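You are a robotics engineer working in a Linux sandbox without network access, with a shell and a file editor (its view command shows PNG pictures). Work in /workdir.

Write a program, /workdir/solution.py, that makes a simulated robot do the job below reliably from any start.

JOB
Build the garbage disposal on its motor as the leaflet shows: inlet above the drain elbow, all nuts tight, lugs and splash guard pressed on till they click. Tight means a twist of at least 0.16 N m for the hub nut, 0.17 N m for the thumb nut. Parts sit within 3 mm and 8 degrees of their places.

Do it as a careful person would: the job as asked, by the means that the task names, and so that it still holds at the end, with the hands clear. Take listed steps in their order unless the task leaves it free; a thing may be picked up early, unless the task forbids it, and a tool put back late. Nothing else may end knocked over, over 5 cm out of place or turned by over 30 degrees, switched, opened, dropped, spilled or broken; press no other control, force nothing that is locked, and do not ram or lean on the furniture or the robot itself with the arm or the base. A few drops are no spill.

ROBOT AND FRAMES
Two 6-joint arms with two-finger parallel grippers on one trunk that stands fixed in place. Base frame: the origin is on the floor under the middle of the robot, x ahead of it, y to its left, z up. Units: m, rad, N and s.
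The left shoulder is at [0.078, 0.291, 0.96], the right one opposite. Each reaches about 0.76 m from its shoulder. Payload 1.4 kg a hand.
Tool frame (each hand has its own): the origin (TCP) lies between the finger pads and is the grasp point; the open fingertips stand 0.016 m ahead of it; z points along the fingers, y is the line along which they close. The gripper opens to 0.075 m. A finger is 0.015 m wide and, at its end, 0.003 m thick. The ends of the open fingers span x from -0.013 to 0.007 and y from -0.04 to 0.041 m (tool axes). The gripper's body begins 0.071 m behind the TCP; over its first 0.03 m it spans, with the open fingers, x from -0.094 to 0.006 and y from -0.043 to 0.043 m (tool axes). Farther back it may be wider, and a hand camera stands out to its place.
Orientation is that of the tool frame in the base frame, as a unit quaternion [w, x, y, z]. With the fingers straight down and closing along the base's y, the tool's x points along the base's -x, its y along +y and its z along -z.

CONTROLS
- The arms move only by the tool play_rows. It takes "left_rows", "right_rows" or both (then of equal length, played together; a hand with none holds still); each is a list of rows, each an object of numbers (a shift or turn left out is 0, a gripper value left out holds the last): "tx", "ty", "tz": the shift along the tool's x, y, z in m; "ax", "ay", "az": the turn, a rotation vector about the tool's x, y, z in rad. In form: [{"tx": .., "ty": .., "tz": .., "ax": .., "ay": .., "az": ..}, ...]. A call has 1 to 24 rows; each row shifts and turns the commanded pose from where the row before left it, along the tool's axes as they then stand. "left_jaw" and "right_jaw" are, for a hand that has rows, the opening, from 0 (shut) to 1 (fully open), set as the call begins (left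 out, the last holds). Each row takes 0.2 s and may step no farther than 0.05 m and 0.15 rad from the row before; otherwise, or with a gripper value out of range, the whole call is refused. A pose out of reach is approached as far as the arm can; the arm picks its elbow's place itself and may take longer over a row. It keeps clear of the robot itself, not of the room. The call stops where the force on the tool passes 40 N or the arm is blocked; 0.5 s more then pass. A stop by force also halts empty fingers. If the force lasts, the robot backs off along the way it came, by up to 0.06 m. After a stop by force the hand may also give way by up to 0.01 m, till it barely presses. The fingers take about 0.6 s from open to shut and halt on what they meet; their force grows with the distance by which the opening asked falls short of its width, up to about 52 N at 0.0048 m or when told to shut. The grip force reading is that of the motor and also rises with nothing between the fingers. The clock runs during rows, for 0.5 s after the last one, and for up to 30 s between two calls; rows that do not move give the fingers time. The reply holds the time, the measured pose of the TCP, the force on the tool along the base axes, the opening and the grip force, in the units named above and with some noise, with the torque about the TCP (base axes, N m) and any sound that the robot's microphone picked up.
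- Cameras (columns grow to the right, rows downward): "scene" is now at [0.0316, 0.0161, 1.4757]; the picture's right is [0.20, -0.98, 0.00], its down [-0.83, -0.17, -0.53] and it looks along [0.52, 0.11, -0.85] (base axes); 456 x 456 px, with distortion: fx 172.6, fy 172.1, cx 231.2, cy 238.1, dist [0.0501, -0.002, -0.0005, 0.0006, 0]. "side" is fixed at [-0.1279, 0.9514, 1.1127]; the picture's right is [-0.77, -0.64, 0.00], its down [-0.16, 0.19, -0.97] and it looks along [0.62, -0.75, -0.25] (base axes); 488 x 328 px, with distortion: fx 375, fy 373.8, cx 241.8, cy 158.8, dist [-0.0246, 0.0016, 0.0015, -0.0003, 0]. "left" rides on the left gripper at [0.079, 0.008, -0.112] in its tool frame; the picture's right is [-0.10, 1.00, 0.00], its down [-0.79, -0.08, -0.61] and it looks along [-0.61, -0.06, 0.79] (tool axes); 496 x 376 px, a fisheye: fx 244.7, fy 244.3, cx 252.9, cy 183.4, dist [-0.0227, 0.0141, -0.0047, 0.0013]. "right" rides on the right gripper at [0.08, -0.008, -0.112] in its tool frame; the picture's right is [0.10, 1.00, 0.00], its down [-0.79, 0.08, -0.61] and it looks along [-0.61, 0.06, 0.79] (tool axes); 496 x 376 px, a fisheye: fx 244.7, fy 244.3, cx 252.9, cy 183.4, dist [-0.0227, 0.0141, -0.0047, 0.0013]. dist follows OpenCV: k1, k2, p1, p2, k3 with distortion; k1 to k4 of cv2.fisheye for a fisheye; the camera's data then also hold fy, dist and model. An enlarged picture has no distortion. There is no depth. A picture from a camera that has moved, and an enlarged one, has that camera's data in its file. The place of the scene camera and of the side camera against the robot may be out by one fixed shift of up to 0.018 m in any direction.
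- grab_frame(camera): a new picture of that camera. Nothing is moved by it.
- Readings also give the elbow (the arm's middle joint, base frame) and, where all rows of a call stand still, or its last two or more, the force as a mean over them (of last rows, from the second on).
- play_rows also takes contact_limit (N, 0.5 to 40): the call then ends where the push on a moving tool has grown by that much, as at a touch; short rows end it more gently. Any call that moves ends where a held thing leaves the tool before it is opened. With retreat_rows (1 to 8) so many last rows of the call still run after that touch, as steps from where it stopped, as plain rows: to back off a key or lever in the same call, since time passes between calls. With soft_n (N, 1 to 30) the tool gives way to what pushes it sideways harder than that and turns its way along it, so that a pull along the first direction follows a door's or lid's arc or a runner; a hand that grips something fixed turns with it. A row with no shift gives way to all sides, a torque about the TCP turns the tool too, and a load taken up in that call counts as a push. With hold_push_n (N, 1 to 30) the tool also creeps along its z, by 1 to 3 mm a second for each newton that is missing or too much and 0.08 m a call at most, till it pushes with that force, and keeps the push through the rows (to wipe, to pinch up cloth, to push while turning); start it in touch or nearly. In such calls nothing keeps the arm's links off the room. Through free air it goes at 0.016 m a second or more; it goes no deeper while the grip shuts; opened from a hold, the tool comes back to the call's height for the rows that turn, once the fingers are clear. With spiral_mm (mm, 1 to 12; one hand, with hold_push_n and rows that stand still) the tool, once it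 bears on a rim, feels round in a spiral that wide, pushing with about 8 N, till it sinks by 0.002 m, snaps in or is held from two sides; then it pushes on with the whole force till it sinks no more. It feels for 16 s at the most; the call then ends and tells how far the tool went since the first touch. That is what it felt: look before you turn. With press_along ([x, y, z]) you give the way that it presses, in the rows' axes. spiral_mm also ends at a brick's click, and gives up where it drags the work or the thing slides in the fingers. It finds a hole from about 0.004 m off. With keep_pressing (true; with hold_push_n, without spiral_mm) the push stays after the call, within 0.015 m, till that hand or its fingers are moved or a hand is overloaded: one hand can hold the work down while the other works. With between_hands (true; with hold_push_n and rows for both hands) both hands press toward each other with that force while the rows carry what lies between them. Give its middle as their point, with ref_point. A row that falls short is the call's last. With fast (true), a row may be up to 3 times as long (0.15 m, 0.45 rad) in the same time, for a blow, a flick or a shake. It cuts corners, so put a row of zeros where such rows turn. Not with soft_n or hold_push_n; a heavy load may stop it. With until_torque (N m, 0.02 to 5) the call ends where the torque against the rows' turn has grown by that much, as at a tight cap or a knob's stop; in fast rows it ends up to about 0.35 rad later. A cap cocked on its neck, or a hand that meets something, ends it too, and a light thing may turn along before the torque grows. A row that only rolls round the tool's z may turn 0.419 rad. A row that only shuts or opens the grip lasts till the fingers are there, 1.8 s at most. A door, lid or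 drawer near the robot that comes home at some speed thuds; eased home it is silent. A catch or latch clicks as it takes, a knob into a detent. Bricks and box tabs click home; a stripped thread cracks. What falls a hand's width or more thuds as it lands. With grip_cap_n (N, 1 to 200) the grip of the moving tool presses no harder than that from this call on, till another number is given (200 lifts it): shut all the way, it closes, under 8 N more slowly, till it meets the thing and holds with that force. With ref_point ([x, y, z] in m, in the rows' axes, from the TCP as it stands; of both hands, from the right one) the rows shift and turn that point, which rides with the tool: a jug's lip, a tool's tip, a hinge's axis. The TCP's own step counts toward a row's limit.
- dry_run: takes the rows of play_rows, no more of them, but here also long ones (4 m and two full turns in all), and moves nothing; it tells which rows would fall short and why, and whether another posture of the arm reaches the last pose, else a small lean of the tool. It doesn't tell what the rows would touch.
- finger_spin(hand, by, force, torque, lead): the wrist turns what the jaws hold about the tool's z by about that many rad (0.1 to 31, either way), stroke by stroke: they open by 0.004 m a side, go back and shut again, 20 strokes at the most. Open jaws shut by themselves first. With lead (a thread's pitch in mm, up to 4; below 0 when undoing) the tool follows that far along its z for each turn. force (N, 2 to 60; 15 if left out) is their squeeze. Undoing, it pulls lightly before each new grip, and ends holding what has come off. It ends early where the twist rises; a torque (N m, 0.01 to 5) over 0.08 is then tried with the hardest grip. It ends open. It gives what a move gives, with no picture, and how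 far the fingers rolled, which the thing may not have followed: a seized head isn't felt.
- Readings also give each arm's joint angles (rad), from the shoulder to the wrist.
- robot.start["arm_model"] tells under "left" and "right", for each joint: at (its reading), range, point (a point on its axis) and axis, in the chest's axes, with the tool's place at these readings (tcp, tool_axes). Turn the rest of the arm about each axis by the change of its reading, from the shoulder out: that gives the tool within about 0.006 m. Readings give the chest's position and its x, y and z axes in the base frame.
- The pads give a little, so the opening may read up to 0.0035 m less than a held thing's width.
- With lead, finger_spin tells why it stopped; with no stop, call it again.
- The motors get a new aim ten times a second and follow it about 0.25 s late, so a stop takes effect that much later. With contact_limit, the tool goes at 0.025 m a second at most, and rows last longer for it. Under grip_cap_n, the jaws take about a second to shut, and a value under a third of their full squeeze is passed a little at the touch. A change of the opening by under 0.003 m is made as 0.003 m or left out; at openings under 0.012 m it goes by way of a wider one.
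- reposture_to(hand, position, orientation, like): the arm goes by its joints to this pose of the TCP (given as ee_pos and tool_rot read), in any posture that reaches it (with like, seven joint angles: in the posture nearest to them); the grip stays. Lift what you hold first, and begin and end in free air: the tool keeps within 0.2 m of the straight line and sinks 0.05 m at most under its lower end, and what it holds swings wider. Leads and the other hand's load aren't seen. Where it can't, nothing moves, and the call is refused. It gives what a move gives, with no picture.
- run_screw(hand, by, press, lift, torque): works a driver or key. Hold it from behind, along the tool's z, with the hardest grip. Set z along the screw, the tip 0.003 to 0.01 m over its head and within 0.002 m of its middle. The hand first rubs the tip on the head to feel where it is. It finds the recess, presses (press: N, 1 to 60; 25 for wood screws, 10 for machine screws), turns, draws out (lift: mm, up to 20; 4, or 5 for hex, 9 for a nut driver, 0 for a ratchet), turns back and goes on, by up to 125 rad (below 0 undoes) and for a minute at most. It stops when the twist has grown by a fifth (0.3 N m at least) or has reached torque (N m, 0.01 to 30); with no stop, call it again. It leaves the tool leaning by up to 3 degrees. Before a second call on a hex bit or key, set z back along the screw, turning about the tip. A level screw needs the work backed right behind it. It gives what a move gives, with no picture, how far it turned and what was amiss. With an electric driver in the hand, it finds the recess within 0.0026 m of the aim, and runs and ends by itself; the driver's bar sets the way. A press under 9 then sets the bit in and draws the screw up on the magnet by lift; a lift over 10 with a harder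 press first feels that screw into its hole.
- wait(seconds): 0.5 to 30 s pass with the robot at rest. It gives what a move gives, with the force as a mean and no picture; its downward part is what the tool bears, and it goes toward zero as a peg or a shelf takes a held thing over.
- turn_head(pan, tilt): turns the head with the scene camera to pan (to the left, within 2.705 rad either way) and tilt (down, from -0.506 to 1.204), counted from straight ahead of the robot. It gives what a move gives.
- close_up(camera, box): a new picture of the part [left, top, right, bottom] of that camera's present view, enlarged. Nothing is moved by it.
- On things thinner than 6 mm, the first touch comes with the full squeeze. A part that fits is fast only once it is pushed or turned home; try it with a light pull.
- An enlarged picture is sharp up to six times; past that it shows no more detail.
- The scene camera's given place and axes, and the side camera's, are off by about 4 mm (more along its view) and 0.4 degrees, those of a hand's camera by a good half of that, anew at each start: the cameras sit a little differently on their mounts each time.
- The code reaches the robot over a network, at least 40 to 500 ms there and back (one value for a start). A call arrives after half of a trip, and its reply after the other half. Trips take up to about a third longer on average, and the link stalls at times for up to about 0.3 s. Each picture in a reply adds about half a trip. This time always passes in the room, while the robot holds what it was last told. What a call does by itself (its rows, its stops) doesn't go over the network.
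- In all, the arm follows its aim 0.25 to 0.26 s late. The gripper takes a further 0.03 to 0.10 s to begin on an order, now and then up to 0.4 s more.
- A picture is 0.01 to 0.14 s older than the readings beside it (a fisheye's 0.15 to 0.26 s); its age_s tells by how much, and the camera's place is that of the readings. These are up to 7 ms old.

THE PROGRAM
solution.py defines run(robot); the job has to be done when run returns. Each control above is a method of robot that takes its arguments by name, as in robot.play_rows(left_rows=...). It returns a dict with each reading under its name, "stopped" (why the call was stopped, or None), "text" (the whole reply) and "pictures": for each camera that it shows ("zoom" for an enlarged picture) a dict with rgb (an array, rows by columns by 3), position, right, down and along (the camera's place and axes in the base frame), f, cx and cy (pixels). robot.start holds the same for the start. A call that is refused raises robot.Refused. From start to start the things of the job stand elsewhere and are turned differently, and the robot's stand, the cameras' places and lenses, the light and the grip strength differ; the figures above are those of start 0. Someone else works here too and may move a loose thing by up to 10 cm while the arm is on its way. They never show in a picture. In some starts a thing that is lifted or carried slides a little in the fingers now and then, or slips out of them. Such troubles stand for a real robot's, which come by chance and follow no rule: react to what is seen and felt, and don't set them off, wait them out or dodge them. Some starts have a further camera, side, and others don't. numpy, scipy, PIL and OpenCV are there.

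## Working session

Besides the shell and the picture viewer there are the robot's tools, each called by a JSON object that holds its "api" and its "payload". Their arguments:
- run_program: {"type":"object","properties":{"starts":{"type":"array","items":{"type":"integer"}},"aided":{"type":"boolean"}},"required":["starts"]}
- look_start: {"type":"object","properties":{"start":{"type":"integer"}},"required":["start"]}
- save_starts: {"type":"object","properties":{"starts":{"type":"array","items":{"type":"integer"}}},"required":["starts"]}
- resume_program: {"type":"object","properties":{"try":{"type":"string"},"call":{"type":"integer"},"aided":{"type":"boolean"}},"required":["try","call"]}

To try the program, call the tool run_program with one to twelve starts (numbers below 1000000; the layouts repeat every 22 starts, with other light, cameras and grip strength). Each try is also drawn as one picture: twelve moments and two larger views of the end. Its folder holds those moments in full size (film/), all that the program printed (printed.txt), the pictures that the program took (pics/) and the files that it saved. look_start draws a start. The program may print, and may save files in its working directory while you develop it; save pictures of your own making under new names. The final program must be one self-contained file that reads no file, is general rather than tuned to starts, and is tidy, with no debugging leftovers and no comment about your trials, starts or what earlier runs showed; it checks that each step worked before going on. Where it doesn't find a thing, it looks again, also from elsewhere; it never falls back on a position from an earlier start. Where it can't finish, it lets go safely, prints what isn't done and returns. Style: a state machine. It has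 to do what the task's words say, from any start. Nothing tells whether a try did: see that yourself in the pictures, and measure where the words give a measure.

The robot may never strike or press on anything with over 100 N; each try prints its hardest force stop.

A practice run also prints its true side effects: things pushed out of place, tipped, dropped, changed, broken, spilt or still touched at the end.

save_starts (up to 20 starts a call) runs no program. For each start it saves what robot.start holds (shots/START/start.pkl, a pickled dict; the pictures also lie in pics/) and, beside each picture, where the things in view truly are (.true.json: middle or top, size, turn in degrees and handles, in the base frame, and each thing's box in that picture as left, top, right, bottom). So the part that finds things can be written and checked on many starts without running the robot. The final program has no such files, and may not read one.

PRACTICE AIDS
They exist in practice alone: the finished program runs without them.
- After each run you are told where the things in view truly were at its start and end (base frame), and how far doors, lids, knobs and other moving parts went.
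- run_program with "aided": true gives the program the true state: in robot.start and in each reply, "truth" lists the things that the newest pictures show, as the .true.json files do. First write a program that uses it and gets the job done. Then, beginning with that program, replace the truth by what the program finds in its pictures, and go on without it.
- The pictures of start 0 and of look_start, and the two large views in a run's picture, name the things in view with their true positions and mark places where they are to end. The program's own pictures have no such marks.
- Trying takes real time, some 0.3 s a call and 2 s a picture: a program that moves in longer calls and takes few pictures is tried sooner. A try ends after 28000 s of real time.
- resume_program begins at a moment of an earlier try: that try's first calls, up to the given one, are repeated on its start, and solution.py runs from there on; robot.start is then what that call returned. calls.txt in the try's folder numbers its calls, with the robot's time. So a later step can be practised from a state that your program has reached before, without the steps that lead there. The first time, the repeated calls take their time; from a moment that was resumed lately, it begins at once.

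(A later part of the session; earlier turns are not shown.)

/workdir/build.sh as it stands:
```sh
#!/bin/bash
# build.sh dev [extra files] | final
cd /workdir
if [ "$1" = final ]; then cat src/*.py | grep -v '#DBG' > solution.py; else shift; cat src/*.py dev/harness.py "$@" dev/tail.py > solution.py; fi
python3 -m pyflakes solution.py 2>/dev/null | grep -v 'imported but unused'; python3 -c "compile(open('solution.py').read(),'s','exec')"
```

```bash
cd /workdir; cat src/i_job.py
```

```text
# ---------------------------------------------------------------- fitting parts

class Seat:
    """A step of the leaflet: a part's place on its carrier (mm), and the turn after which the place repeats (0: any).
    The fit begins at the height entry over the place, and the fingers leave the part at the height rest."""

    def __init__(self, name, at, period, entry, rest=0, pitch=0, carrier='motor'):
        self.name, self.carrier, self.T = name, carrier, flat(*(np.array(at) * MM))
        self.period, self.entry, self.rest, self.pitch = period * DEG, entry * MM, rest * MM, pitch * MM
        self.part, self.done, self.turned, self.presses = None, False, 0.0, 0


def leaflet_steps():
    return [Seat('seal', (0, 0, 126), 0, 36),
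            Seat('turntable', (0, 0, 136), 0, 26),
            *[Seat('lug', (k * PIN_RADIUS, 0, 4), 180, 10, carrier='turntable') for k in (1, -1)],
            Seat('hub nut', (0, 0, 152), 0, 10, rest=7, pitch=1.25),
            Seat('grind ring', (0, 0, 126), 0, 15),
            Seat('gasket', (0, 0, 140), 0, 19, rest=17),
            Seat('hopper', (0, 0, 149), 360, 16),
            *[Seat('thumb nut', ear / MM + 155 * UP, 0, 10, rest=6, pitch=1.0) for ear in EARS],
            Seat('mounting ring', (0, 0, 211), 120, 22),
            Seat('splash guard', (0, 0, 219), 0, 14),
            Seat('stopper', (0, 0, 222), 0, 17, rest=3)]


PRESSING = {'lug': [Grip((0, 0), a, tilt * DEG, 12, 0, 0) for a in np.arange(0, 360, 30) * DEG for tilt in (0, 15, 30)],
            'splash guard': [Grip(15 * heading(a), a, tilt * DEG, 20, 0, 75)
                             for a in np.arange(0, 360, 15) * DEG for tilt in (5, 15, 25, 35)]}
TIGHT_TWIST = 0.42


class Workshop(Bench):
    """The ways to fit a part to the seat that is at hand."""

    def __init__(self, robot):
        super().__init__(robot)
        self.seats, self.seat = leaflet_steps(), None

    @property
    def carrier(self):
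        return self.named(self.seat.carrier)[0]

    @property
    def place(self):
        return self.carrier.T @ self.seat.T

    def see_place(self, arm, hiding=()):
        """A view of the seat, the part's place as it shows there, and the solids that may hide a part in it."""
        motor, mesh, carrier = self.motor, self.assembly(), self.carrier
        focus = (self.place[:3, 3] + np.r_[motor.at[:2], self.place[2, 3]]) / 2 + (self.seat.entry - 0.015) * UP
        view = arm.close_view(focus, 0.095)
        others = arm.own_solids() + ([(arm.held.mesh, arm.load)] if arm.held else [])
        cov = carried(arm.model.doubt(arm.angles) * 2, arm.T[:3, 3], motor.at) + spread((2, 2, 0), (0, 0, 1))
        mesh.middle, mesh.radius = apply(inv(motor.T), focus), 0.06
        fit = locate(view, mesh, motor.T, cov, others + list(hiding), tries=2)
        note('assembly', fit.score, fit.points, apart(fit.T @ pose(mesh.middle), motor.T @ pose(mesh.middle))); shot(view, [(mesh, fit.T)] + ([(arm.held.mesh, arm.load)] if arm.held else []), 'assembly', arm.own_solids())  #DBG
        if fit.score < 0.35:
            raise Setback('the motor is not where it was', motor)
        seen = fit.T @ inv(motor.T) @ carrier.T
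        if carrier is not motor:
            turn = locate(view, carrier.kind.mesh, seen, spread(0.3, (0.2, 0.2, 5)),
                          others + [(motor.kind.mesh, fit.T), *hiding], np.array([0, -8, 8]) * DEG)
            note('carrier', turn.score, apart(turn.T, seen))  #DBG
            if turn.score > 0.4:
                carrier.T, seen = carrier.T @ flat(0, 0, 0, yaw_of(inv(seen) @ turn.T)), turn.T
        return view, seen @ self.seat.T, others + [(mesh, fit.T)]

    def see_part(self, arm, part):
        """The seat's place as the hand sees it, and the part's pose against that place (None if it isn't near)."""
        part.fit_on(None)
        view, place, others = self.see_place(arm, [part.solid])
        guess = place @ flat(0, 0, self.seat.rest / 2 * bool(self.seat.pitch), yaw_of(inv(self.place) @ part.T))
        yaws = all_yaws(part.kind) if self.seat.pitch else (0,)
        fit = locate(view, part.kind.mesh, guess, spread((1, 1, 5), (2, 2, 6)), others, yaws)
        if fit.score < 0.5:
            wider = locate(view, part.kind.mesh, raised(guess, self.seat.entry / 2), spread(7, 8), others, yaws)
            fit = wider if wider.score > fit.score + 0.1 else fit
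        note('part', part.name, fit.score, fit.points, apart(fit.T, place @ flat(0, 0, 0, yaw_of(inv(place) @ guess)))); shot(view, [(part.kind.mesh, fit.T)], 'part', others)  #DBG
        return place, inv(place) @ fit.T if fit.score > 0.35 else None

    def line_up(self, arm, height):
        """Brings the held part to a height right over its place; gives the pose in which it is to end."""
        for attempt in range(7):
            place = self.see_place(arm)[1]
            turn = yaw_of(inv(place) @ arm.load)
            goal = place @ flat(0, 0, 0, turn - wrap(turn, self.seat.period or 1e-9))
            miss = apart(raised(goal, height), arm.load)
            note('miss', miss)  #DBG
            if attempt == 6 or (norm(miss[:2]) < (0.4 + 0.06 * attempt) * MM and abs(miss[2]) < 2 * MM
                                and norm(miss[3:]) < (0.8 + 0.1 * attempt) * DEG):
                return goal
            arm.settle(raised(goal, height) @ inv(arm.hold), 0.8 if attempt == 0 else 0.5)

    def sink(self, arm, goal):
        """Lowers the held part onto its seat, first just past the entry; tells whether it went down."""
        seat = self.seat
        stages = [(seat.entry - 0.010, seat.entry - 0.003)] * (seat.entry - seat.rest > 0.012)
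        for aim, enough in stages + [(seat.rest - 0.005, seat.rest + (0.002 if seat.pitch else 0.0035))]:
            for more in (0, 0.003):
                now = raised(goal, arm.load[2, 3] - goal[2, 3])
                arm.jiggle(now @ inv(arm.hold), raised(goal, aim - more) @ inv(arm.hold))
                note('  sink to', (aim - more) * 1e3, apart(arm.load, goal), arm.force / 1e3)  #DBG
                if arm.load[2, 3] - goal[2, 3] < enough:
                    break
            else:
                return False
        return True

    def push(self, arm, T):
        """Pushes straight down at T, harder and harder till it clicks."""
        for force in range(10, 39, 4):
            arm.follow([arm.pushing(T, -force * UP)], 0.008, after=2)
            note('push', force, apart(arm.T, T), arm.force / 1e3)  #DBG
            if arm.clicked or arm.force[2] > 32:
                break
        arm.move(T, step=0.015)


class Wrench:
    """An arm that turns a nut by a grip, with strokes from the heading first down to last."""

    def __init__(self, arm, grip, first, last, seat):
        self.arm, self.grip, self.first, self.last, self.seat = arm, grip, first, last, seat
        self.axis = None

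    @property
    def yaw(self):
        middle = (self.first + self.last) / 2
        return middle + wrap(yaw_of(self.arm.T @ inv(self.grip.T)) - middle)

    def at(self, yaw, down=0.0):
        height = max(self.seat.rest - self.seat.turned * self.seat.pitch / (2 * np.pi), 0)
        return raised(flat(*self.axis, yaw), height - down) @ self.grip.T

    def swing(self, yaw, down=0.0, fast=True, **options):
        yaws = np.linspace(self.yaw, yaw, 2 + int(abs(yaw - self.yaw) / (0.33 if fast else 0.14)))
        return self.arm.move(*[self.at(y, down) for y in yaws[1:]], step=0.05, fast=fast, **options)

    def open_at(self, yaw):
        self.swing(yaw, gap=0.036, before=1, learn=0.5)
        note('  back', apart(self.arm.T, self.at(yaw)))  #DBG

    def stroke(self, down=MM, wary=False):
        """Shuts on the nut and turns it to the end of the range; tells whether it ran freely."""
        start = self.yaw
        free = self.swing(self.last, down, not wary, gap=0, before=2, grip_cap_n=25,
                          **({'until_torque': 0.15} if wary else {}))
        self.seat.turned += start - self.yaw
        note('  turn', self.seat.turned, apart(self.arm.T, self.at(self.yaw)), self.arm.gap, self.arm.twist, free)  #DBG
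        if self.arm.gap < self.grip.width - 0.005:
            raise Setback('the fingers lost the %s' % self.seat.name)
        return free and self.arm.twist < 0.24

    def tighten(self, yaw):
        """Turns the nut in small steps with the hardest grip; tells whether its twist got high enough."""
        self.open_at(yaw)
        self.arm.arrive(self.at(yaw))
        self.arm.jaws(0)
        twists = [0.0]
        for aim in np.arange(yaw, max(yaw - 1.0, self.last - 0.1), -3.5 * DEG)[1:]:
            self.arm.move(self.at(aim), after=1)
            twists.append(self.arm.twist)
            note('  twist', self.arm.twist, apart(self.arm.T, self.at(aim)), self.arm.gap)  #DBG
            if min(twists[-2:]) > TIGHT_TWIST - 0.06 and twists[-1] > TIGHT_TWIST:
                break
        self.seat.turned += yaw - self.yaw
        self.arm.move(self.at(self.yaw))
        self.arm.jaws(0.036)
        return np.mean(sorted(twists)[-3:]) > TIGHT_TWIST - 0.1


# ---------------------------------------------------------------- the state machine

class Job(Workshop):
    """Each state is a method that gives the next one. A setback in any of them leads to recover."""

    def __init__(self, robot):
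        super().__init__(robot)
        self.transfer = self.tow = self.arm = self.wrench = self.trouble = None
        self.setbacks = self.detours = self.tows = 0

    def run(self, state):
        while state:
            checkpoint(self, state)  #DBG
            try:
                state = state()
            except Setback as setback:
                print('Setback: %s.' % setback)
                note('SETBACK', setback)  #DBG
                self.trouble, self.setbacks = setback, self.setbacks + 1
                state = self.recover if self.setbacks < 20 else self.finish

    def start(self):
        for arm in self.arms:
            arm.find_fingers() or arm.find_fingers()
        self.survey()
        return self.calibrate

    def calibrate(self):
        """Each hand looks at the parts from a few places, to learn where it truly is."""
        parts = [t for t in self.things if t.name != 'leaflet']
        X, sizes = np.array([t.at for t in parts]), np.array([t.kind.radius + 0.02 for t in parts])
        for arm in (arm for arm in self.arms if not arm.trusted):
            sightings = 0
            for roll in (0, -0.6, 0.6, -1.2, 1.2):
                posts = lookouts(arm, Obstacles(self.things), (roll,))
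                if posts and sightings < 3:
                    self.reach(arm, max(posts, key=lambda T: sizes @ in_sight(T @ arm.mount, X)), FULL_GAP)
                    sightings += arm.find_self(self.things)
            arm.trusted = sightings >= 2
        if not any(arm.trusted for arm in self.arms):
            raise Setback('neither hand sees the parts')
        return self.hunt if self.missing() else self.choose

    def review(self):
        self.survey()
        if not any(arm.trusted for arm in self.arms):
            return self.calibrate
        return self.hunt if self.missing() else self.choose

    def hunt(self):
        """The hands' cameras seek what the scene camera has not found, first where that one sees no bare table."""
        X = grid(0.02)
        X = X[(depth_inside(self.hull, X) > -0.2) & (reach_to(X) < 0.82) & (platform_gap(X) > 0.02)]
        X = X[[not any(overlap(Thing('lug', pose(p)), t) for t in self.things if not t.on) for p in X]]
        unseen = ~unshaded(self.head.T[:3, 3], X, self.things) | (norm(X[:, None] - self.head.bare).min(1) > 0.012)
        weight = (0.1 + unseen) * np.exp(np.minimum(depth_inside(self.hull, X), 0) / 0.06)
        if self.trouble and self.trouble.thing:
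            weight += np.exp(-(norm((X - self.trouble.thing.at)[:, :2]) / 0.1) ** 2)
        self.comb(X, weight, 8)
        if self.missing():
            self.setbacks += 5
            raise Setback('the %s cannot be found' % self.missing()[0])
        return self.choose

    def choose(self):
        self.seat = next((seat for seat in self.seats if not seat.done), None)
        if self.seat is None or self.detours > 30:
            return self.finish
        if self.seat.part:
            return self.revisit
        return self.make_room if self.tows < 3 else self.plan

    def make_room(self):
        """Before the first step, the motor is drawn into easy reach if it stands too far away."""
        self.tow = plan_tow(self.arms, self.motor, self.things, self.hull)
        note('tow', self.tow and (self.tow.arm.name, self.tow.path[0], self.tow.path[-1], [t.name for t in self.tow.blocking]))  #DBG
        if self.tow and not self.tow.blocking:
            self.tows += 1
            return self.pull
        if self.tow and self.clear_away(self.tow.blocking, [Thing('motor', T) for T in self.tow.path[::-3]]):
            return self.move_aside
        self.tows = 3
        return self.choose

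    def clear_away(self, things, reserved=()):
        """Plans to set the handiest of the things aside, clear of the reserved places."""
        arms = [arm for arm in self.arms if arm.trusted]
        arms = [min(arms, key=lambda arm: norm(arm.base - (reserved or [self.motor])[0].at))]
        self.transfer = cheapest(set_aside(self.planner(t), free_spots(t, [*self.things, *reserved], self.hull, arms))
                                 for t in things)
        return self.transfer is not None

    def pull(self):
        self.detours += 1
        self.draw(self.tow)
        if self.tow.thing is self.motor:
            self.find_motor()
        return self.choose

    def plan(self):
        """Finds the best way to bring a part to the seat: straight there, or by way of a free place on the table."""
        seat, place = self.seat, raised(self.place, self.seat.rest)

        def onward(planner, source):
            def slant(arm, goal):
                return (seat.name == 'turntable') * np.sin(yaw_of(goal) - bearing(goal[:3, 3] - arm.base)) ** 2
            return planner.best(source, turns(place, seat.period), seat.entry + 0.015 - seat.rest, 8 * MM, slant)

        def relay(planner):
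            arms = sorted(planner.arms, key=lambda arm: norm(arm.base - place[:3, 3]))[:1] + planner.near(planner.thing.T)
            return set_aside(planner, free_spots(planner.thing, self.things, self.hull, arms),
                             lambda T: 1.5 + getattr(onward(planner, T), 'cost', np.inf))

        planners = [self.planner(t) for t in self.named(seat.name) if t.loose]
        direct = self.transfer = cheapest(onward(planner, planner.thing.T) for planner in planners)
        if direct is None or direct.cost > 5:
            self.transfer = cheapest([direct, *(relay(p) for p in planners if p.can_take(p.thing.T))])
        note('plan', seat.name, direct and direct.cost, self.transfer and (self.transfer.arm.name, round(self.transfer.grip.tilt / DEG), round(self.transfer.cost, 1), self.transfer is direct))  #DBG
        if self.transfer:
            return self.fetch if self.transfer is direct else self.move_aside
        for planner in (p for p in planners if not p.can_take(p.thing.T)):
            part = planner.thing
            self.tow = plan_draw(planner)
            if self.tow:
                return self.pull
            near = [t for t in self.others(part) if t.loose and norm(t.at - part.at) < 0.3]
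            if self.clear_away([t for t in near if self.planner(part, t).can_take(part.T)], [part]):
                return self.move_aside
        self.setbacks += 5
        raise Setback('no hand can bring the %s to its place' % seat.name)

    def move_aside(self):
        transfer = self.transfer
        self.detours += 1
        self.pick(transfer.arm, transfer.thing, transfer.grip)
        self.put_down(transfer.arm, transfer.goal)
        return self.choose

    def fetch(self):
        transfer, seat = self.transfer, self.seat
        arm, grip, goal = transfer.arm, transfer.grip, transfer.goal
        if seat.pitch:
            obstacles = Obstacles(self.others(transfer.thing))
            last, first = roll_range(arm, goal[:3, 3], grip, obstacles)
            starts = [(awkwardness(arm, flat(*goal[:3, 3], yaw) @ grip.T, 0.036, 0.02, obstacles) - min(yaw - last, 2), yaw)
                      for yaw in np.arange(last, first, 0.1)]
            goal = flat(*goal[:3, 3], min(starts)[1]) if starts and min(starts)[0] < np.inf else goal
            self.wrench = Wrench(arm, grip, first, last, seat) if starts else None
        self.pick(arm, transfer.thing, grip)
        self.travel(arm, raised(goal, seat.entry + 0.015 - seat.rest) @ inv(arm.hold))
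        arm.find_self(self.things)
        self.measure_hold(arm)
        self.arm = arm
        return self.insert

    def insert(self):
        arm, seat = self.arm, self.seat
        for attempt in range(5):
            goal = self.line_up(arm, seat.entry + 0.004)
            if self.measure_hold(arm) > 0.7 * MM and attempt % 2 == 0:
                continue
            arm.clicked = False
            if self.sink(arm, goal):
                break
            arm.move(raised(goal, seat.entry + 0.007) @ inv(arm.hold), step=0.008)
            self.measure_hold(arm)
        else:
            raise Setback('the %s does not go onto its seat' % seat.name)
        part = seat.part = arm.held
        seat.turned = 0.0
        part.fit_on(self.carrier)
        if seat.name == 'lug':
            self.push(arm, goal @ inv(arm.hold))
        if seat.pitch and self.wrench:
            self.wrench.axis = goal[:3, 3]
            self.wrench.stroke(down=0.004)
        self.let_go(arm)
        return self.inspect

    def revisit(self):
        """Goes back to a part that is on its seat but not yet done, to look at it."""
        part = self.seat.part
        views = [(awkwardness(arm, T, FULL_GAP, 0.02, Obstacles(self.things)) + tilt, arm, T)
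                 for arm in self.arms if arm.trusted for tilt in (0.1, 0.3, 0.5, 0.7)
                 for roll in (-1, 0, 1) for R in [tool_axes(bearing(part.at - arm.base), tilt) @ rot(2, roll)]
                 for T in [pose(part.at + (part.kind.height + 0.045) * UP, R)]]
        _, self.arm, T = min(views, key=lambda view: view[0])
        self.reach(self.arm, T, FULL_GAP)
        return self.inspect

    def inspect(self):
        """Checks that the part sits in its place, and goes on to fasten it if it has to be fastened."""
        arm, seat, part = self.arm, self.seat, self.seat.part
        off = self.see_part(arm, part)[1]
        if off is None:
            seat.part = None
            raise Setback('the %s is not on its seat' % seat.name, part)
        unscrewed = seat.pitch and not seat.done
        turn = yaw_of(off)
        if (norm(off[:2, 3]) > 3 * MM or off[2, 3] > 3.5 * MM + seat.rest * bool(unscrewed) or lean_of(off) > 5 * DEG
                or abs(wrap(turn, seat.period or 1e-9)) > 7 * DEG):
            part.T, seat.part, seat.done = self.place @ off, None, False
            raise Setback('the %s sits badly' % seat.name)
        part.fit_on(self.carrier)
        part.T = self.place @ flat(0, 0, np.clip(off[2, 3], 0, seat.rest) if unscrewed else 0, turn)
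        if unscrewed:
            return self.screw
        if seat.name in PRESSING and not arm.clicked:
            return self.press
        seat.done = True
        return self.choose

    def press(self):
        """Presses a lug or the splash guard home with the fingertips."""
        seat, part = self.seat, self.seat.part
        seat.presses += 1
        if seat.presses > 3:
            self.setbacks += 20
            raise Setback('the %s does not click' % seat.name)
        obstacles = Obstacles(self.others(part))
        options = [(awkwardness(arm, part.T @ grip.T, grip.width, 0.03, obstacles) + abs(grip.tilt - 15 * DEG), arm, grip)
                   for arm in self.arms if arm.trusted for grip in PRESSING[seat.name]]
        _, arm, grip = min(options, key=lambda option: option[0])
        self.arm, arm.clicked = arm, False
        self.reach(arm, raised(part.T @ grip.T, 0.03), max(grip.width, 0.036))
        T = self.see_place(arm)[1] @ inv(self.place) @ part.T @ grip.T
        arm.arrive(raised(T, 0.006), gap=grip.width)
        self.push(arm, T)
        arm.move(raised(T, 0.03), gap=max(grip.width, 0.036))
        return self.inspect

    def screw(self):
        """Runs the nut down its thread, stroke by stroke, till it binds."""
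        seat, nut = self.seat, self.seat.part
        obstacles = Obstacles(self.others(nut))
        strokes = [Wrench(arm, *best_stroke(arm, self.place[:3, 3], nut.kind, obstacles), seat)
                   for arm in self.arms if arm.trusted]
        wrench = self.wrench = max(strokes, key=lambda w: w.first - w.last + 0.3 * (w.arm is self.arm))
        note('wrench', wrench.arm.name, wrench.grip and wrench.grip.tilt / DEG, wrench.first - wrench.last)  #DBG
        if wrench.first - wrench.last < 0.5:
            self.setbacks += 20
            raise Setback('no hand has room to turn the %s' % seat.name)
        arm = self.arm = wrench.arm
        wrench.axis = self.place[:3, 3]
        yaw = min(np.arange(wrench.last, wrench.first, 0.1),
                  key=lambda y: awkwardness(arm, wrench.at(y), 0.036, 0.03, obstacles))
        self.reach(arm, raised(wrench.at(yaw), wrench.grip.over + 0.015), 0.036)
        wrench.axis = self.see_place(arm)[1][:3, 3]
        arm.arrive(raised(wrench.at(yaw), wrench.grip.over + 0.005))
        arm.settle(wrench.at(yaw), 0)
        return self.run_down

    def run_down(self):
        seat, wrench = self.seat, self.wrench
        whole = 2 * np.pi * seat.rest / seat.pitch
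        while seat.turned < 1.8 * whole:
            wrench.open_at(wrench.first)
            if not wrench.stroke(wary=seat.turned + wrench.first - wrench.last > whole - 4):
                return self.tighten
        seat.part.fit_on(None)
        seat.part = None
        raise Setback('the %s does not take on its thread' % seat.name)

    def tighten(self):
        seat, wrench = self.seat, self.wrench
        period = seat.part.kind.period
        yaw = wrench.yaw + period * np.floor((min(wrench.first, (wrench.first + wrench.last) / 2 + 0.9) - wrench.yaw) / period)
        if not wrench.tighten(yaw):
            return self.run_down
        seat.done = True
        self.arm.shift((wrench.grip.over + 0.025) * UP, step=0.015)
        seat.part.T = self.place
        return self.inspect

    def recover(self):
        """Frees the hands, forgets what may have moved, and goes on to look over the table."""
        thing = self.trouble.thing
        if self.transfer:
            self.transfer.grip.blame += 1.5
        for arm in self.arms:
            if arm.held and arm.held.on:
                self.let_go(arm)
            elif arm.T[2, 3] < TABLE_Z + 0.25:
                if not arm.held:
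                    arm.jaws(min(arm.gap + 0.012, FULL_GAP))
                arm.move(raised(arm.T, 0.04), step=0.015)
        if thing and thing.name == 'motor' and any(t.on for t in self.things):
            self.find_motor()
        elif thing in self.things and not thing.on:
            self.things.remove(thing)
        for arm in self.arms:
            self.unload(arm)
        return self.review

    def unload(self, arm):
        """Puts what the hand holds on a free place of the table."""
        if arm.held:
            planner = self.planner(arm.held)
            goals = [T for spot in free_spots(arm.held, self.things, self.hull, [arm]) for T in turns(flat(*spot), 0)]
            self.put_down(arm, min(goals, key=lambda T: planner.rate(arm, T @ arm.grip.T, arm.grip.width + 0.012, 0.03, 0)))

    def finish(self):
        """Empties the hands, takes them clear, and tells what is not done."""
        for arm in self.arms:
            with contextlib.suppress(Setback):
                self.let_go(arm) if arm.held and arm.held.on else self.unload(arm)
            with contextlib.suppress(Setback):
                if not arm.held:
                    arm.jaws(max(arm.gap, 0.036))
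                self.stow(arm)
        left = [seat.name for seat in self.seats if not seat.done]
        print('Not done: %s.' % ', '.join(left) if left else 'The disposal is built.')
        note('END', left)  #DBG


def run(robot):
    job = Job(robot)
    job.run(job.start)
```

```bash
cd /workdir; cat src/d_kin.py src/e_arm.py dev/harness.py dev/tail.py res.sh lg.sh
```

```text
# ---------------------------------------------------------------- arm geometry

SIDES = {'left': 1, 'right': -1}
UPPER_ARM, FOREARM = np.array([0, 0, 0.264]), np.array([0.245, 0, 0.06])
WRIST, HAND = np.array([0, 0, -0.074]), np.array([-0.044, 0, -0.1663])
LIMITS = np.array([[-2.5, 2.5], [-1.53, 2.05], [-1.53, 1.48], [-3.1, -0.035], [-1.53, 1.53], [-2.05, 2.05]])


def arm_base(side):
    return np.array([0.06, 0.3 * side, 0.96])


def chain(a, side):
    """A point on each joint's axis, the axes, and the pose of the TCP."""
    points, axes, p, R = [], [], arm_base(side), np.eye(3)
    for angle, axis, link in zip(a, (2, 1, 1, 1, 0, 2), ((0.02, 0, 0), UPPER_ARM, FOREARM, WRIST, (0, 0, 0), HAND)):
        points.append(p)
        axes.append(R[:, axis])
        R = R @ rot(axis, angle)
        p = p + R @ link
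    return np.array(points), np.array(axes), pose(p, R @ FINGERS_DOWN)


def solve_arm(T, side):
    """Joint angles for a pose of the TCP, and the reach in m that is left to spare (below 0: out of reach)."""
    R = T[:3, :3] @ FINGERS_DOWN
    knuckle = T[:3, 3] - R @ HAND - arm_base(side)
    swing = np.arctan2(knuckle[1], knuckle[0])
    M = rot(2, -swing) @ R
    pitch = np.arctan2(M[0, 2], M[2, 2])
    r = np.hypot(*knuckle[:2]) - 0.02 - WRIST[2] * np.sin(pitch)
    z = knuckle[2] - WRIST[2] * np.cos(pitch)
    upper, fore, span = norm(UPPER_ARM), norm(FOREARM), np.hypot(r, z)
    bend = np.arccos(np.clip((span ** 2 - upper ** 2 - fore ** 2) / (2 * upper * fore), -1, 1))
    shoulder = np.arctan2(r, z) - np.arctan2(fore * np.sin(bend), upper + fore * np.cos(bend))
    elbow = bend - np.arctan2(FOREARM[0], FOREARM[2])
    a = np.array([swing, shoulder, elbow, pitch - shoulder - elbow, -np.arcsin(np.clip(M[1, 2], -1, 1)),
                  np.arctan2(M[1, 0], M[1, 1])])
    room = np.minimum(a - LIMITS[:, 0], LIMITS[:, 1] - a).min()
    return a, min(upper + fore - span, 0.2 * room)


def joint_loads(a):
    """Rough gravity torques (N m) on the six joints."""
    upper, fore, hand = a[1], a[1] + a[2], a[1] + a[2] + a[3]
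    wrist = -1.5 * np.sin(hand)
    elbow = wrist + 4.6 * np.cos(fore) + 1.1 * np.sin(fore)
    return np.array([0, elbow + 8.1 * np.sin(upper), elbow, wrist, -0.65 * np.sin(a[4]) * np.cos(hand), 0])


class Calibration:
    """Maps what an arm reads to where its hand truly is; learnt from the views of the hand's camera.

    The errors are: joint offsets, a nudge of the base, a nudge of the tool, and the give of the joints under load."""

    PRIOR = np.r_[np.array([0.7, 0.7, 1, 3.5, 2.5, 2.5]) * DEG, [25 * MM] * 2, 8 * MM, [0.6 * DEG] * 3,
                  [1.5 * MM] * 3, [0.4 * DEG] * 3, np.array([0, 0.1, 0.1, 0.6, 1, 0]) * DEG + 1e-9]
    PLAY = spread(1.5, 0.35)

    def __init__(self, side, first):
        self.side, self.errors = side, np.zeros(24)
        self.sightings = [(solve_arm(first, side)[0], first, spread((12, 12, 8), 6))]
        self.base = self.tool = np.eye(4)
        self.update()

    def bend(self, a):
        return self.errors[:6] + self.errors[18:] * joint_loads(a)

    def true_pose(self, a):
        return self.base @ chain(a + self.bend(a), self.side)[2] @ self.tool

    def angles(self, T):
        """The angles to be read with the hand truly at T, and the reach left to spare."""
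        a, spare = solve_arm(inv(self.base) @ T @ inv(self.tool), self.side)
        a = a - self.bend(a - self.bend(a))
        return a, min(spare, 0.2 * np.minimum(a - LIMITS[:, 0], LIMITS[:, 1] - a).min())

    def slopes(self, a):
        points, axes, T = chain(a + self.bend(a), self.side)
        joints = np.r_[np.cross(axes, T[:3, 3] - points).T, axes.T]
        base = np.eye(6)
        base[:3, 3:] = -skew(T[:3, 3] - arm_base(self.side))
        return np.c_[joints, base, np.kron(np.eye(2), T[:3, :3]), joints * joint_loads(a)]

    def doubt(self, a):
        """Covariance of the hand's true pose."""
        J = self.slopes(a)
        return J @ self.cov @ J.T + self.PLAY

    def learn(self, a, T, cov):
        self.sightings.append((a, T, cov + self.PLAY))
        self.update()

    def update(self):
        for round_ in range(3):
            H, g = np.diag(self.PRIOR ** -2), -self.errors / self.PRIOR ** 2
            for a, T, cov in self.sightings:
                miss, J, W = apart(T, self.true_pose(a)), self.slopes(a), np.linalg.inv(cov)
                if round_:
                    W = W / (1 + miss @ W @ miss / 20)
                H, g = H + J.T @ W @ J, g + J.T @ W @ miss
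            self.cov = np.linalg.inv(H)
            self.errors = self.errors + self.cov @ g
            centre = pose(arm_base(self.side))
            self.base = nudge(centre, self.errors[6:12]) @ inv(centre)
            self.tool = nudge(np.eye(4), self.errors[12:18])


# ---------------------------------------------------------------- one arm with its hand and camera

FULL_GAP = 0.075
ROW_KEYS = ('tx', 'ty', 'tz', 'ax', 'ay', 'az')
QUIVER = np.array([0.007, 0.011, -0.008, 0.008, -0.010, 0.010])
STIFFNESS = np.array([80, 80, 80, 10, 10, 10])


class Setback(Exception):
    """A step did not work out; the job goes on by looking and trying again. The thing, if any, may lie elsewhere."""

    def __init__(self, text, thing=None):
        super().__init__(text)
        self.thing = thing


class Arm:
    """Poses are true ones, as far as the calibration knows them. Moves are relative to where the hand has got to."""

    def __init__(self, robot, name):
        self.robot, self.name, self.side = robot, name, SIDES[name]
        self.base = arm_base(self.side)
        self.held = self.hold = self.grip = None
        self.clicked = self.trusted = False
        self.take(robot.start)
        self.aim, self.lead = self.read, np.zeros(6)
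        self.model = Calibration(self.side, self.read)
        self.lens = robot.start['pictures'][name]
        self.mount = inv(self.read) @ camera_pose(self.lens)

    def take(self, reply):
        w, x, y, z = reply[self.name + '_tool_rot']
        self.read = pose(reply[self.name + '_ee_pos'], Rotation.from_quat([x, y, z, w]).as_matrix())
        self.angles = solve_arm(self.read, self.side)[0]
        self.gap = reply[self.name + '_finger_gap']
        self.force, self.twist = np.array(reply[self.name + '_force']), reply[self.name + '_ft_torque'][2]
        self.clicked |= any(sound in str(reply.get('heard')) for sound in ('snap', 'click'))
        if reply.get('heard'): note('HEARD', reply['heard'])  #DBG
        return reply

    @property
    def T(self):
        return self.model.true_pose(self.angles)

    @property
    def load(self):
        """The pose of the held thing."""
        return self.T @ self.hold

    def spare(self, T):
        return self.model.angles(T)[1]

    # ---- moving

    def follow(self, postures, step=0.025, gap=None, before=0, after=0, learn=0.0, **options):
        """Leads the hand through a list of joint angles, with still rows before and after. In free air, the share
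        learn of what it then falls short by is added to all later commands. False if a torque ended it."""
        turn = 0.44 if options.get('fast') else 0.145
        aims = [self.aim] * before
        for a in postures:
            start = aims[-1] if aims else self.aim
            d = apart(nudge(chain(a, self.side)[2], self.lead), start)
            n = int(np.ceil(max(norm(d[:3]) / step, norm(d[3:]) / turn, 1e-6)))
            aims += [nudge(start, d * k / n) for k in range(1, n + 1)]
        aims += aims[-1:] * after
        if gap is not None:
            options[self.name + '_jaw'] = float(np.clip(gap / FULL_GAP, 0, 1))
        for first in range(0, len(aims), 24):
            rows = []
            for aim in aims[first:first + 24]:
                D, self.aim = inv(self.aim) @ aim, aim
                rows.append(dict(zip(ROW_KEYS, map(float, np.r_[D[:3, 3], rot_log(D[:3, :3])]))))
            try:
                stopped = self.take(self.robot.play_rows(**{self.name + '_rows': rows}, **options))['stopped']
            except self.robot.Refused as refusal:
                stopped = 'was refused a move: %s' % refusal
            if stopped:
                self.aim = nudge(self.read, self.lead)
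                if 'torque grew' in stopped:
                    return False
                lost = self.held if 'left the tool' in stopped else None
                if lost:
                    lost.T, lost.squash, self.held = self.load, 1.0, None
                raise Setback('the %s arm %s' % (self.name, stopped), lost)
        if learn:
            self.lead = self.lead + learn * apart(chain(postures[-1], self.side)[2], self.read)
        return True

    def move(self, *poses, **options):
        """Goes in straight lines through the poses."""
        return self.follow([self.model.angles(T)[0] for T in poses], **options)

    def shift(self, d, **options):
        return self.move(shifted(self.T, d), **options)

    def settle(self, T, learn=0.6, **options):
        """Goes to T and quivers there, less and less, so that the joints' friction does not hold it off."""
        a = self.model.angles(T)[0]
        return self.follow([a + k * QUIVER for k in (1, -0.8, 0.6, -0.4, 0.2, 0)], 0.02, learn=learn, **options)

    def arrive(self, T, **options):
        """Settles at T in free air, and does so again while the hand is still off it."""
        for _ in range(4):
            self.settle(T, 0.8, **options)
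            note('   arrive', apart(self.T, T))  #DBG
            if norm(apart(T, self.T)[:3]) < 2.5 * MM:
                break

    def jiggle(self, start, end, step=2.5 * MM, **options):
        """Goes slowly from one pose to another, with a slight quiver."""
        n = 1 + int(norm(end[:3, 3] - start[:3, 3]) / step)
        return self.follow([self.model.angles(blend(start, end, k / n))[0] + (k < n) * 0.5 * (-1) ** k * QUIVER
                            for k in range(1, n + 1)], **options)

    def pushing(self, T, force):
        """The angles to ask for, so that the soft joints hold the hand at T while its tips push with the force."""
        a = self.model.angles(T)[0]
        points, axes, hand = chain(a, self.side)
        return a + np.cross(axes, apply(hand, (0, 0, 0.012)) - points) @ force / STIFFNESS

    def jaws(self, gap, force=200.0):
        rows = 1 + int(abs(gap - self.gap) / 0.03) + (4 if force < 200 else 1 if gap == 0 else 0)
        return self.follow([], gap=gap, before=rows, grip_cap_n=force)

    # ---- seeing

    def own_solids(self):
        T = self.T
        return [(fingers_mesh(self.gap), T), (PALM, T), PLATFORM_SOLID]

    def wide_view(self):
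        picture = self.robot.grab_frame(camera=self.name)['pictures'][self.name]
        rgb, f, cx, cy = straightened(picture)
        return View(rgb, self.T @ self.mount, f, cx, cy)

    def close_view(self, centre, radius):
        eye = self.T @ self.mount
        box = box_round(self.lens, apply(inv(eye), centre), radius)
        picture = self.robot.close_up(camera=self.name, box=box)['pictures']['zoom']
        return View(picture['rgb'], eye, picture['f'], picture['cx'], picture['cy'])

    def find_fingers(self):
        """Measures how the camera sits against the open fingers."""
        T = self.T
        view = self.close_view(apply(T, (0, 0, -0.02)), 0.075)
        fit = locate(view, fingers_mesh(self.gap), T, carried(spread(2.5, 0.2), view.T[:3, 3], T[:3, 3]), [(PALM, T)])
        note('fingers', self.name, fit.score, apart(inv(fit.T) @ view.T, self.mount))  #DBG
        if fit.score > 0.45:
            self.mount = inv(fit.T) @ view.T
        return fit.score > 0.45

    def find_self(self, things):
        """Improves the calibration by a view of things whose places are known."""
        view, T = self.wide_view(), self.T
        hand = pose(T[:3, 3])
        solids = [(t.kind.mesh, inv(hand) @ t.T) for t in things
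                  if t is not self.held and view.inside(view.project(t.at), -30)]
        if len(solids) < 2:
            return False
        scene = joined(solids)
        scene.middle, scene.radius = apply(view.T, (0, 0, 0.25)) - T[:3, 3], 0.15
        doubt = self.model.doubt(self.angles)
        unsure = doubt[3:, 3:].trace() > (2.5 * DEG) ** 2
        others = self.own_solids() + ([(self.held.mesh, self.load)] if self.held else [])
        fit = locate(view, scene, hand, 2 * doubt, others, np.array([0, -3, 3, -6, 6]) * DEG if unsure else (0,))
        fit = refine(view, scene, fit.T, hand, spread(20, 5), others, (3, 1.5))
        note('self', self.name, fit.score, fit.points, apart(hand @ inv(fit.T) @ T, T))  #DBG
        if fit.score < 0.5 or fit.points < 120:
            return False
        self.model.learn(self.angles, hand @ inv(fit.T) @ T, 3 * fit.cov)
        return True


# ================================================================ development harness
import pickle, json, os, sys, time, glob, traceback
np.set_printoptions(precision=2, suppress=True, linewidth=200)
CFG = json.load(open('/workdir/dev/cfg.json'))
LOG = open('log.txt', 'w', buffering=1)
CLOCK = {'t': 0.0, 'n': 0, 'real': time.time(), 'truth': None}
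def _fmt(x):
    if isinstance(x, np.ndarray) and x.shape == (6,): return '[' + ' '.join('%.1f' % v for v in x[:3] * 1e3) + ' | ' + ' '.join('%.1f' % v for v in x[3:] / DEG) + ']'
    if isinstance(x, np.ndarray) and x.shape == (4, 4): return '(%.1f %.1f %.1f y%.0f l%.1f)' % (*(x[:3, 3] * 1e3), yaw_of(x) / DEG, lean_of(x) / DEG)
    if isinstance(x, np.ndarray) and x.ndim == 1 and len(x) <= 3: return '[' + ' '.join('%.1f' % v for v in x * 1e3) + ']'
    if isinstance(x, tuple): return ' '.join(map(_fmt, x))
    if isinstance(x, (float, np.floating)): return '%.3g' % x
    return str(x)
def note(*a): print('%d %.0f' % (CLOCK['n'], CLOCK['t']), *map(_fmt, a), file=LOG)
def shot(view, items, tag, others=()):
    if CFG.get('fake'): return
    im = (255 * (view.rgb[..., ::-1] / 255.) ** .6).astype(np.uint8)
    for n, (m, T) in enumerate(items):
        try: X = outline(view, m, T, [it for j, it in enumerate(items) if j != n] + list(others), 250)[0]
        except Exception: continue
        for u in view.project(apply(T, X)):
            cv2.circle(im, (int(round(u[0] * 16)), int(round(u[1] * 16))), 11, [(0, 0, 255), (0, 200, 0), (255, 255, 0), (255, 0, 255)][n % 4], -1, cv2.LINE_AA, 4)
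    os.makedirs('ov', exist_ok=True)
    cv2.imwrite('ov/%04d_%s.jpg' % (CLOCK['n'], tag.replace(' ', '')), im)
    if CFG.get('keep'): pickle.dump(dict(rgb=view.rgb, T=view.T, f=view.f, c=view.c, items=[T for m, T in items], tag=tag, truth=CLOCK['truth'], others=[(next((k for k, v in MESHES.items() if v is m), 'palm' if m is PALM else 'platform' if m is PLATFORM_SOLID[0] else float(2 * (m.ends[0, 0, 1] - .0039))), T) for m, T in others]), open('ov/%04d_%s.pkl' % (CLOCK['n'], tag.replace(' ', '')), 'wb'))
class Spy:
    def __init__(s, robot): s.robot = robot; s.start = robot.start; s.Refused = robot.Refused; CLOCK['t'] = robot.start['t']; CLOCK['truth'] = robot.start.get('truth'); s.calls = open('spy.txt', 'w', buffering=1)
    def __getattr__(s, name):
        def call(**kw):
            r = getattr(s.robot, name)(**kw); CLOCK['n'] += 1; CLOCK['t'] = r.get('t', CLOCK['t'])
            if r.get('truth'): CLOCK['truth'] = r['truth']
            print(CLOCK['n'], name, {k: (len(v) if k.endswith('rows') else v) for k, v in kw.items()}, '\n   ', r['text'].replace('\n', '; '), file=s.calls)
            if r.get('stopped'): note('STOPPED', r['stopped'][:160])
            return r
        return call
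KIND = {'disposal motor': 'motor', 'shaft seal': 'seal', 'chamber gasket': 'gasket', 'disposal hopper': 'hopper', 'disposal stopper': 'stopper', 'swivel lug': 'lug'}
def tkind(t): return KIND.get(t['name'], t['name'])
def tpose(t):
    k = tkind(t); y = np.radians(t['yaw']); o = np.array({'motor': (11, 0), 'hopper': (-13.5, 0), 'mounting ring': (0, -2.5)}.get(k, (0, 0)) + (0,)) * MM
    c = np.array(t['centre']) - rot(2, y) @ o
    return flat(c[0], c[1], t['foot_top_z'][0], y + (30 * DEG if k == 'mounting ring' else 0))
def truth_of(name): return [(t['centre'], t['foot_top_z'], t['yaw'], t['tilt']) for t in CLOCK['truth'] or [] if tkind(t) == name]
class _P(pickle.Pickler):
    def persistent_id(s, o):
        if isinstance(o, Spy): return ('robot',)
        if isinstance(o, type) and o.__module__ == Arm.__module__: return ('cls', o.__name__)
        if isinstance(o, Kind): return ('kind', o.name)
def checkpoint(job, state):
    note('==', state.__name__, job.seat and job.seat.name, 'real %.0f cpu %.0f' % (time.time() - CLOCK['real'], time.process_time()))
    if CFG.get('fake'): return
    os.makedirs('ck', exist_ok=True)
    tr, job.trouble = job.trouble, job.trouble and (str(job.trouble), job.trouble.thing)
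    with open('ck/%04d_%s.pkl' % (CLOCK['n'], state.__name__), 'wb') as f: _P(f).dump((job, state.__name__))
    job.trouble = tr
def restore(spy, src, n):
    CLOCK['n'] = n
    class U(pickle.Unpickler):
        def persistent_load(s, k): return spy if k[0] == 'robot' else KINDS[k[1]] if k[0] == 'kind' else globals()[k[1]]
    job, state = U(open(sorted(glob.glob('/workdir/runs/%s/ck/%04d_%s.pkl' % (src, n, CFG.get('state', '*'))), key=os.path.getmtime)[0], 'rb')).load()
    job.trouble = job.trouble and Setback(*job.trouble)
    return job, state
def run(robot):
    spy = Spy(robot)
    if CFG.get('resume'): job, state = restore(spy, *CFG['resume'])
    else: job, state = Job(spy), 'start'
    if 'hook' in globals(): state = hook(job, state) or state
    job.run(getattr(job, state))
_run = run
def run(robot):
    try: _run(robot)
    except Exception: note('CRASH', ''.join(traceback.format_exc().splitlines(True)[-7:]))
#!/bin/bash
# res.sh RUN CALL : set the checkpoint to resume from
echo "{\"keep\":1,\"resume\":[\"$(basename $(ls -d /workdir/runs/$1_*|head -1))\",$2]}" > /workdir/dev/cfg.json; cat /workdir/dev/cfg.json
#!/bin/bash
cd /workdir; d=${D:-$(ls -d runs/* | tail -1)}; grep -v -e ' self ' -e ' travel ' -e ' fingers ' $d/log.txt
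```

```bash
cd /workdir; ./build.sh dev; for s in 1 5 9 18 6; do echo "--- $s"; grep -e ' tow ' -e drawn -e SETBACK -e '== pull' -e '== move_aside' -e ' plan ' /tmp/fk/$s/log.txt | head -12; done
```

```text
--- 1
17 30 tow left (545.0 100.0 740.0 y-90 l0.0) (388.4 39.2 740.0 y-101 l0.0) ['lug', 'lug']
17 30 == move_aside seal real 1 cpu 2
34 59 tow left (545.0 100.0 740.0 y-90 l0.0) (388.4 39.2 740.0 y-101 l0.0) ['lug']
34 59 == move_aside seal real 2 cpu 3
49 83 tow left (545.0 100.0 740.0 y-90 l0.0) (388.4 39.2 740.0 y-101 l0.0) []
49 83 == pull seal real 3 cpu 3
57 101 drawn [-65.4 -40.7 0.0 | 0.0 0.0 -4.3] [0.1 -0.4 0.1]
63 111 tow None
63 111 == plan seal real 3 cpu 4
63 111 plan seal 3.89 left 15 3.9 True
83 142 == plan turntable real 5 cpu 5
83 142 plan turntable 1.39 right 22 1.4 True
--- 5
18 35 tow left (631.3 210.5 740.0 y13 l0.0) (403.4 113.3 740.0 y26 l0.0) ['seal', 'lug']
18 35 == move_aside seal real 1 cpu 2
35 69 tow left (631.3 210.5 740.0 y13 l0.0) (403.4 113.3 740.0 y26 l0.0) ['lug']
35 69 == move_aside seal real 2 cpu 3
51 92 tow left (631.3 210.5 740.0 y13 l0.0) (403.4 113.3 740.0 y26 l0.0) []
51 92 == pull seal real 3 cpu 3
59 112 drawn [-51.6 -56.2 0.0 | 0.0 0.0 -4.0] [0.0 0.5 0.9]
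65 121 tow None
65 121 == plan seal real 3 cpu 4
65 121 plan seal 3.89 left 15 3.9 True
85 150 == plan turntable real 4 cpu 4
85 150 plan turntable 1.55 left 30 1.6 True
--- 9
18 32 tow left (595.9 253.7 740.0 y-171 l0.0) (481.1 286.6 740.0 y-130 l0.0) ['seal', 'lug']
18 32 == move_aside seal real 1 cpu 2
35 62 tow left (595.9 253.7 740.0 y-171 l0.0) (481.1 286.6 740.0 y-130 l0.0) ['lug']
35 62 == move_aside seal real 2 cpu 2
50 83 tow left (595.9 253.7 740.0 y-171 l0.0) (481.1 286.6 740.0 y-130 l0.0) []
50 83 == pull seal real 3 cpu 3
58 101 drawn [-82.1 -15.8 0.0 | 0.0 0.0 0.0] [0.4 -0.1 0.7]
64 110 tow None
64 110 == plan seal real 3 cpu 4
64 110 plan seal 3.89 left 15 3.9 True
84 140 == plan turntable real 4 cpu 4
84 140 plan turntable 1.77 left 44 1.8 True
--- 18
18 35 tow right (491.0 -149.0 740.0 y-90 l0.0) (455.6 -165.4 740.0 y-94 l0.0) []
18 35 == pull seal real 1 cpu 1
25 49 drawn [-81.1 -19.6 0.0 | 0.0 0.0 -0.3] [-1.0 0.9 -0.4]
31 57 tow None
31 57 == plan seal real 2 cpu 2
31 57 plan seal 3.89 right 15 3.9 True
52 92 == plan turntable real 3 cpu 3
52 92 plan turntable 1.2 right 8 1.2 True
72 122 == plan lug real 4 cpu 4
72 122 plan lug 3.41 right 22 3.4 True
90 146 == plan lug real 4 cpu 4
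90 146 plan lug 8.21 right 50 8.2 True
--- 6
17 36 tow None
17 36 == plan seal real 2 cpu 3
17 36 plan seal 4.46 left 44 4.5 True
25 52 SETBACK no clear way for the left arm
35 68 == plan seal real 4 cpu 4
35 68 plan seal 4.46 left 50 4.5 True
64 107 == plan turntable real 5 cpu 5
64 107 plan turntable 2.09 left 50 2.1 True
84 137 == plan lug real 5 cpu 6
84 137 plan lug 4.38 left 38 4.4 True
103 164 == plan lug real 6 cpu 6
103 164 plan lug 12.5 left 0 11.8 False
```

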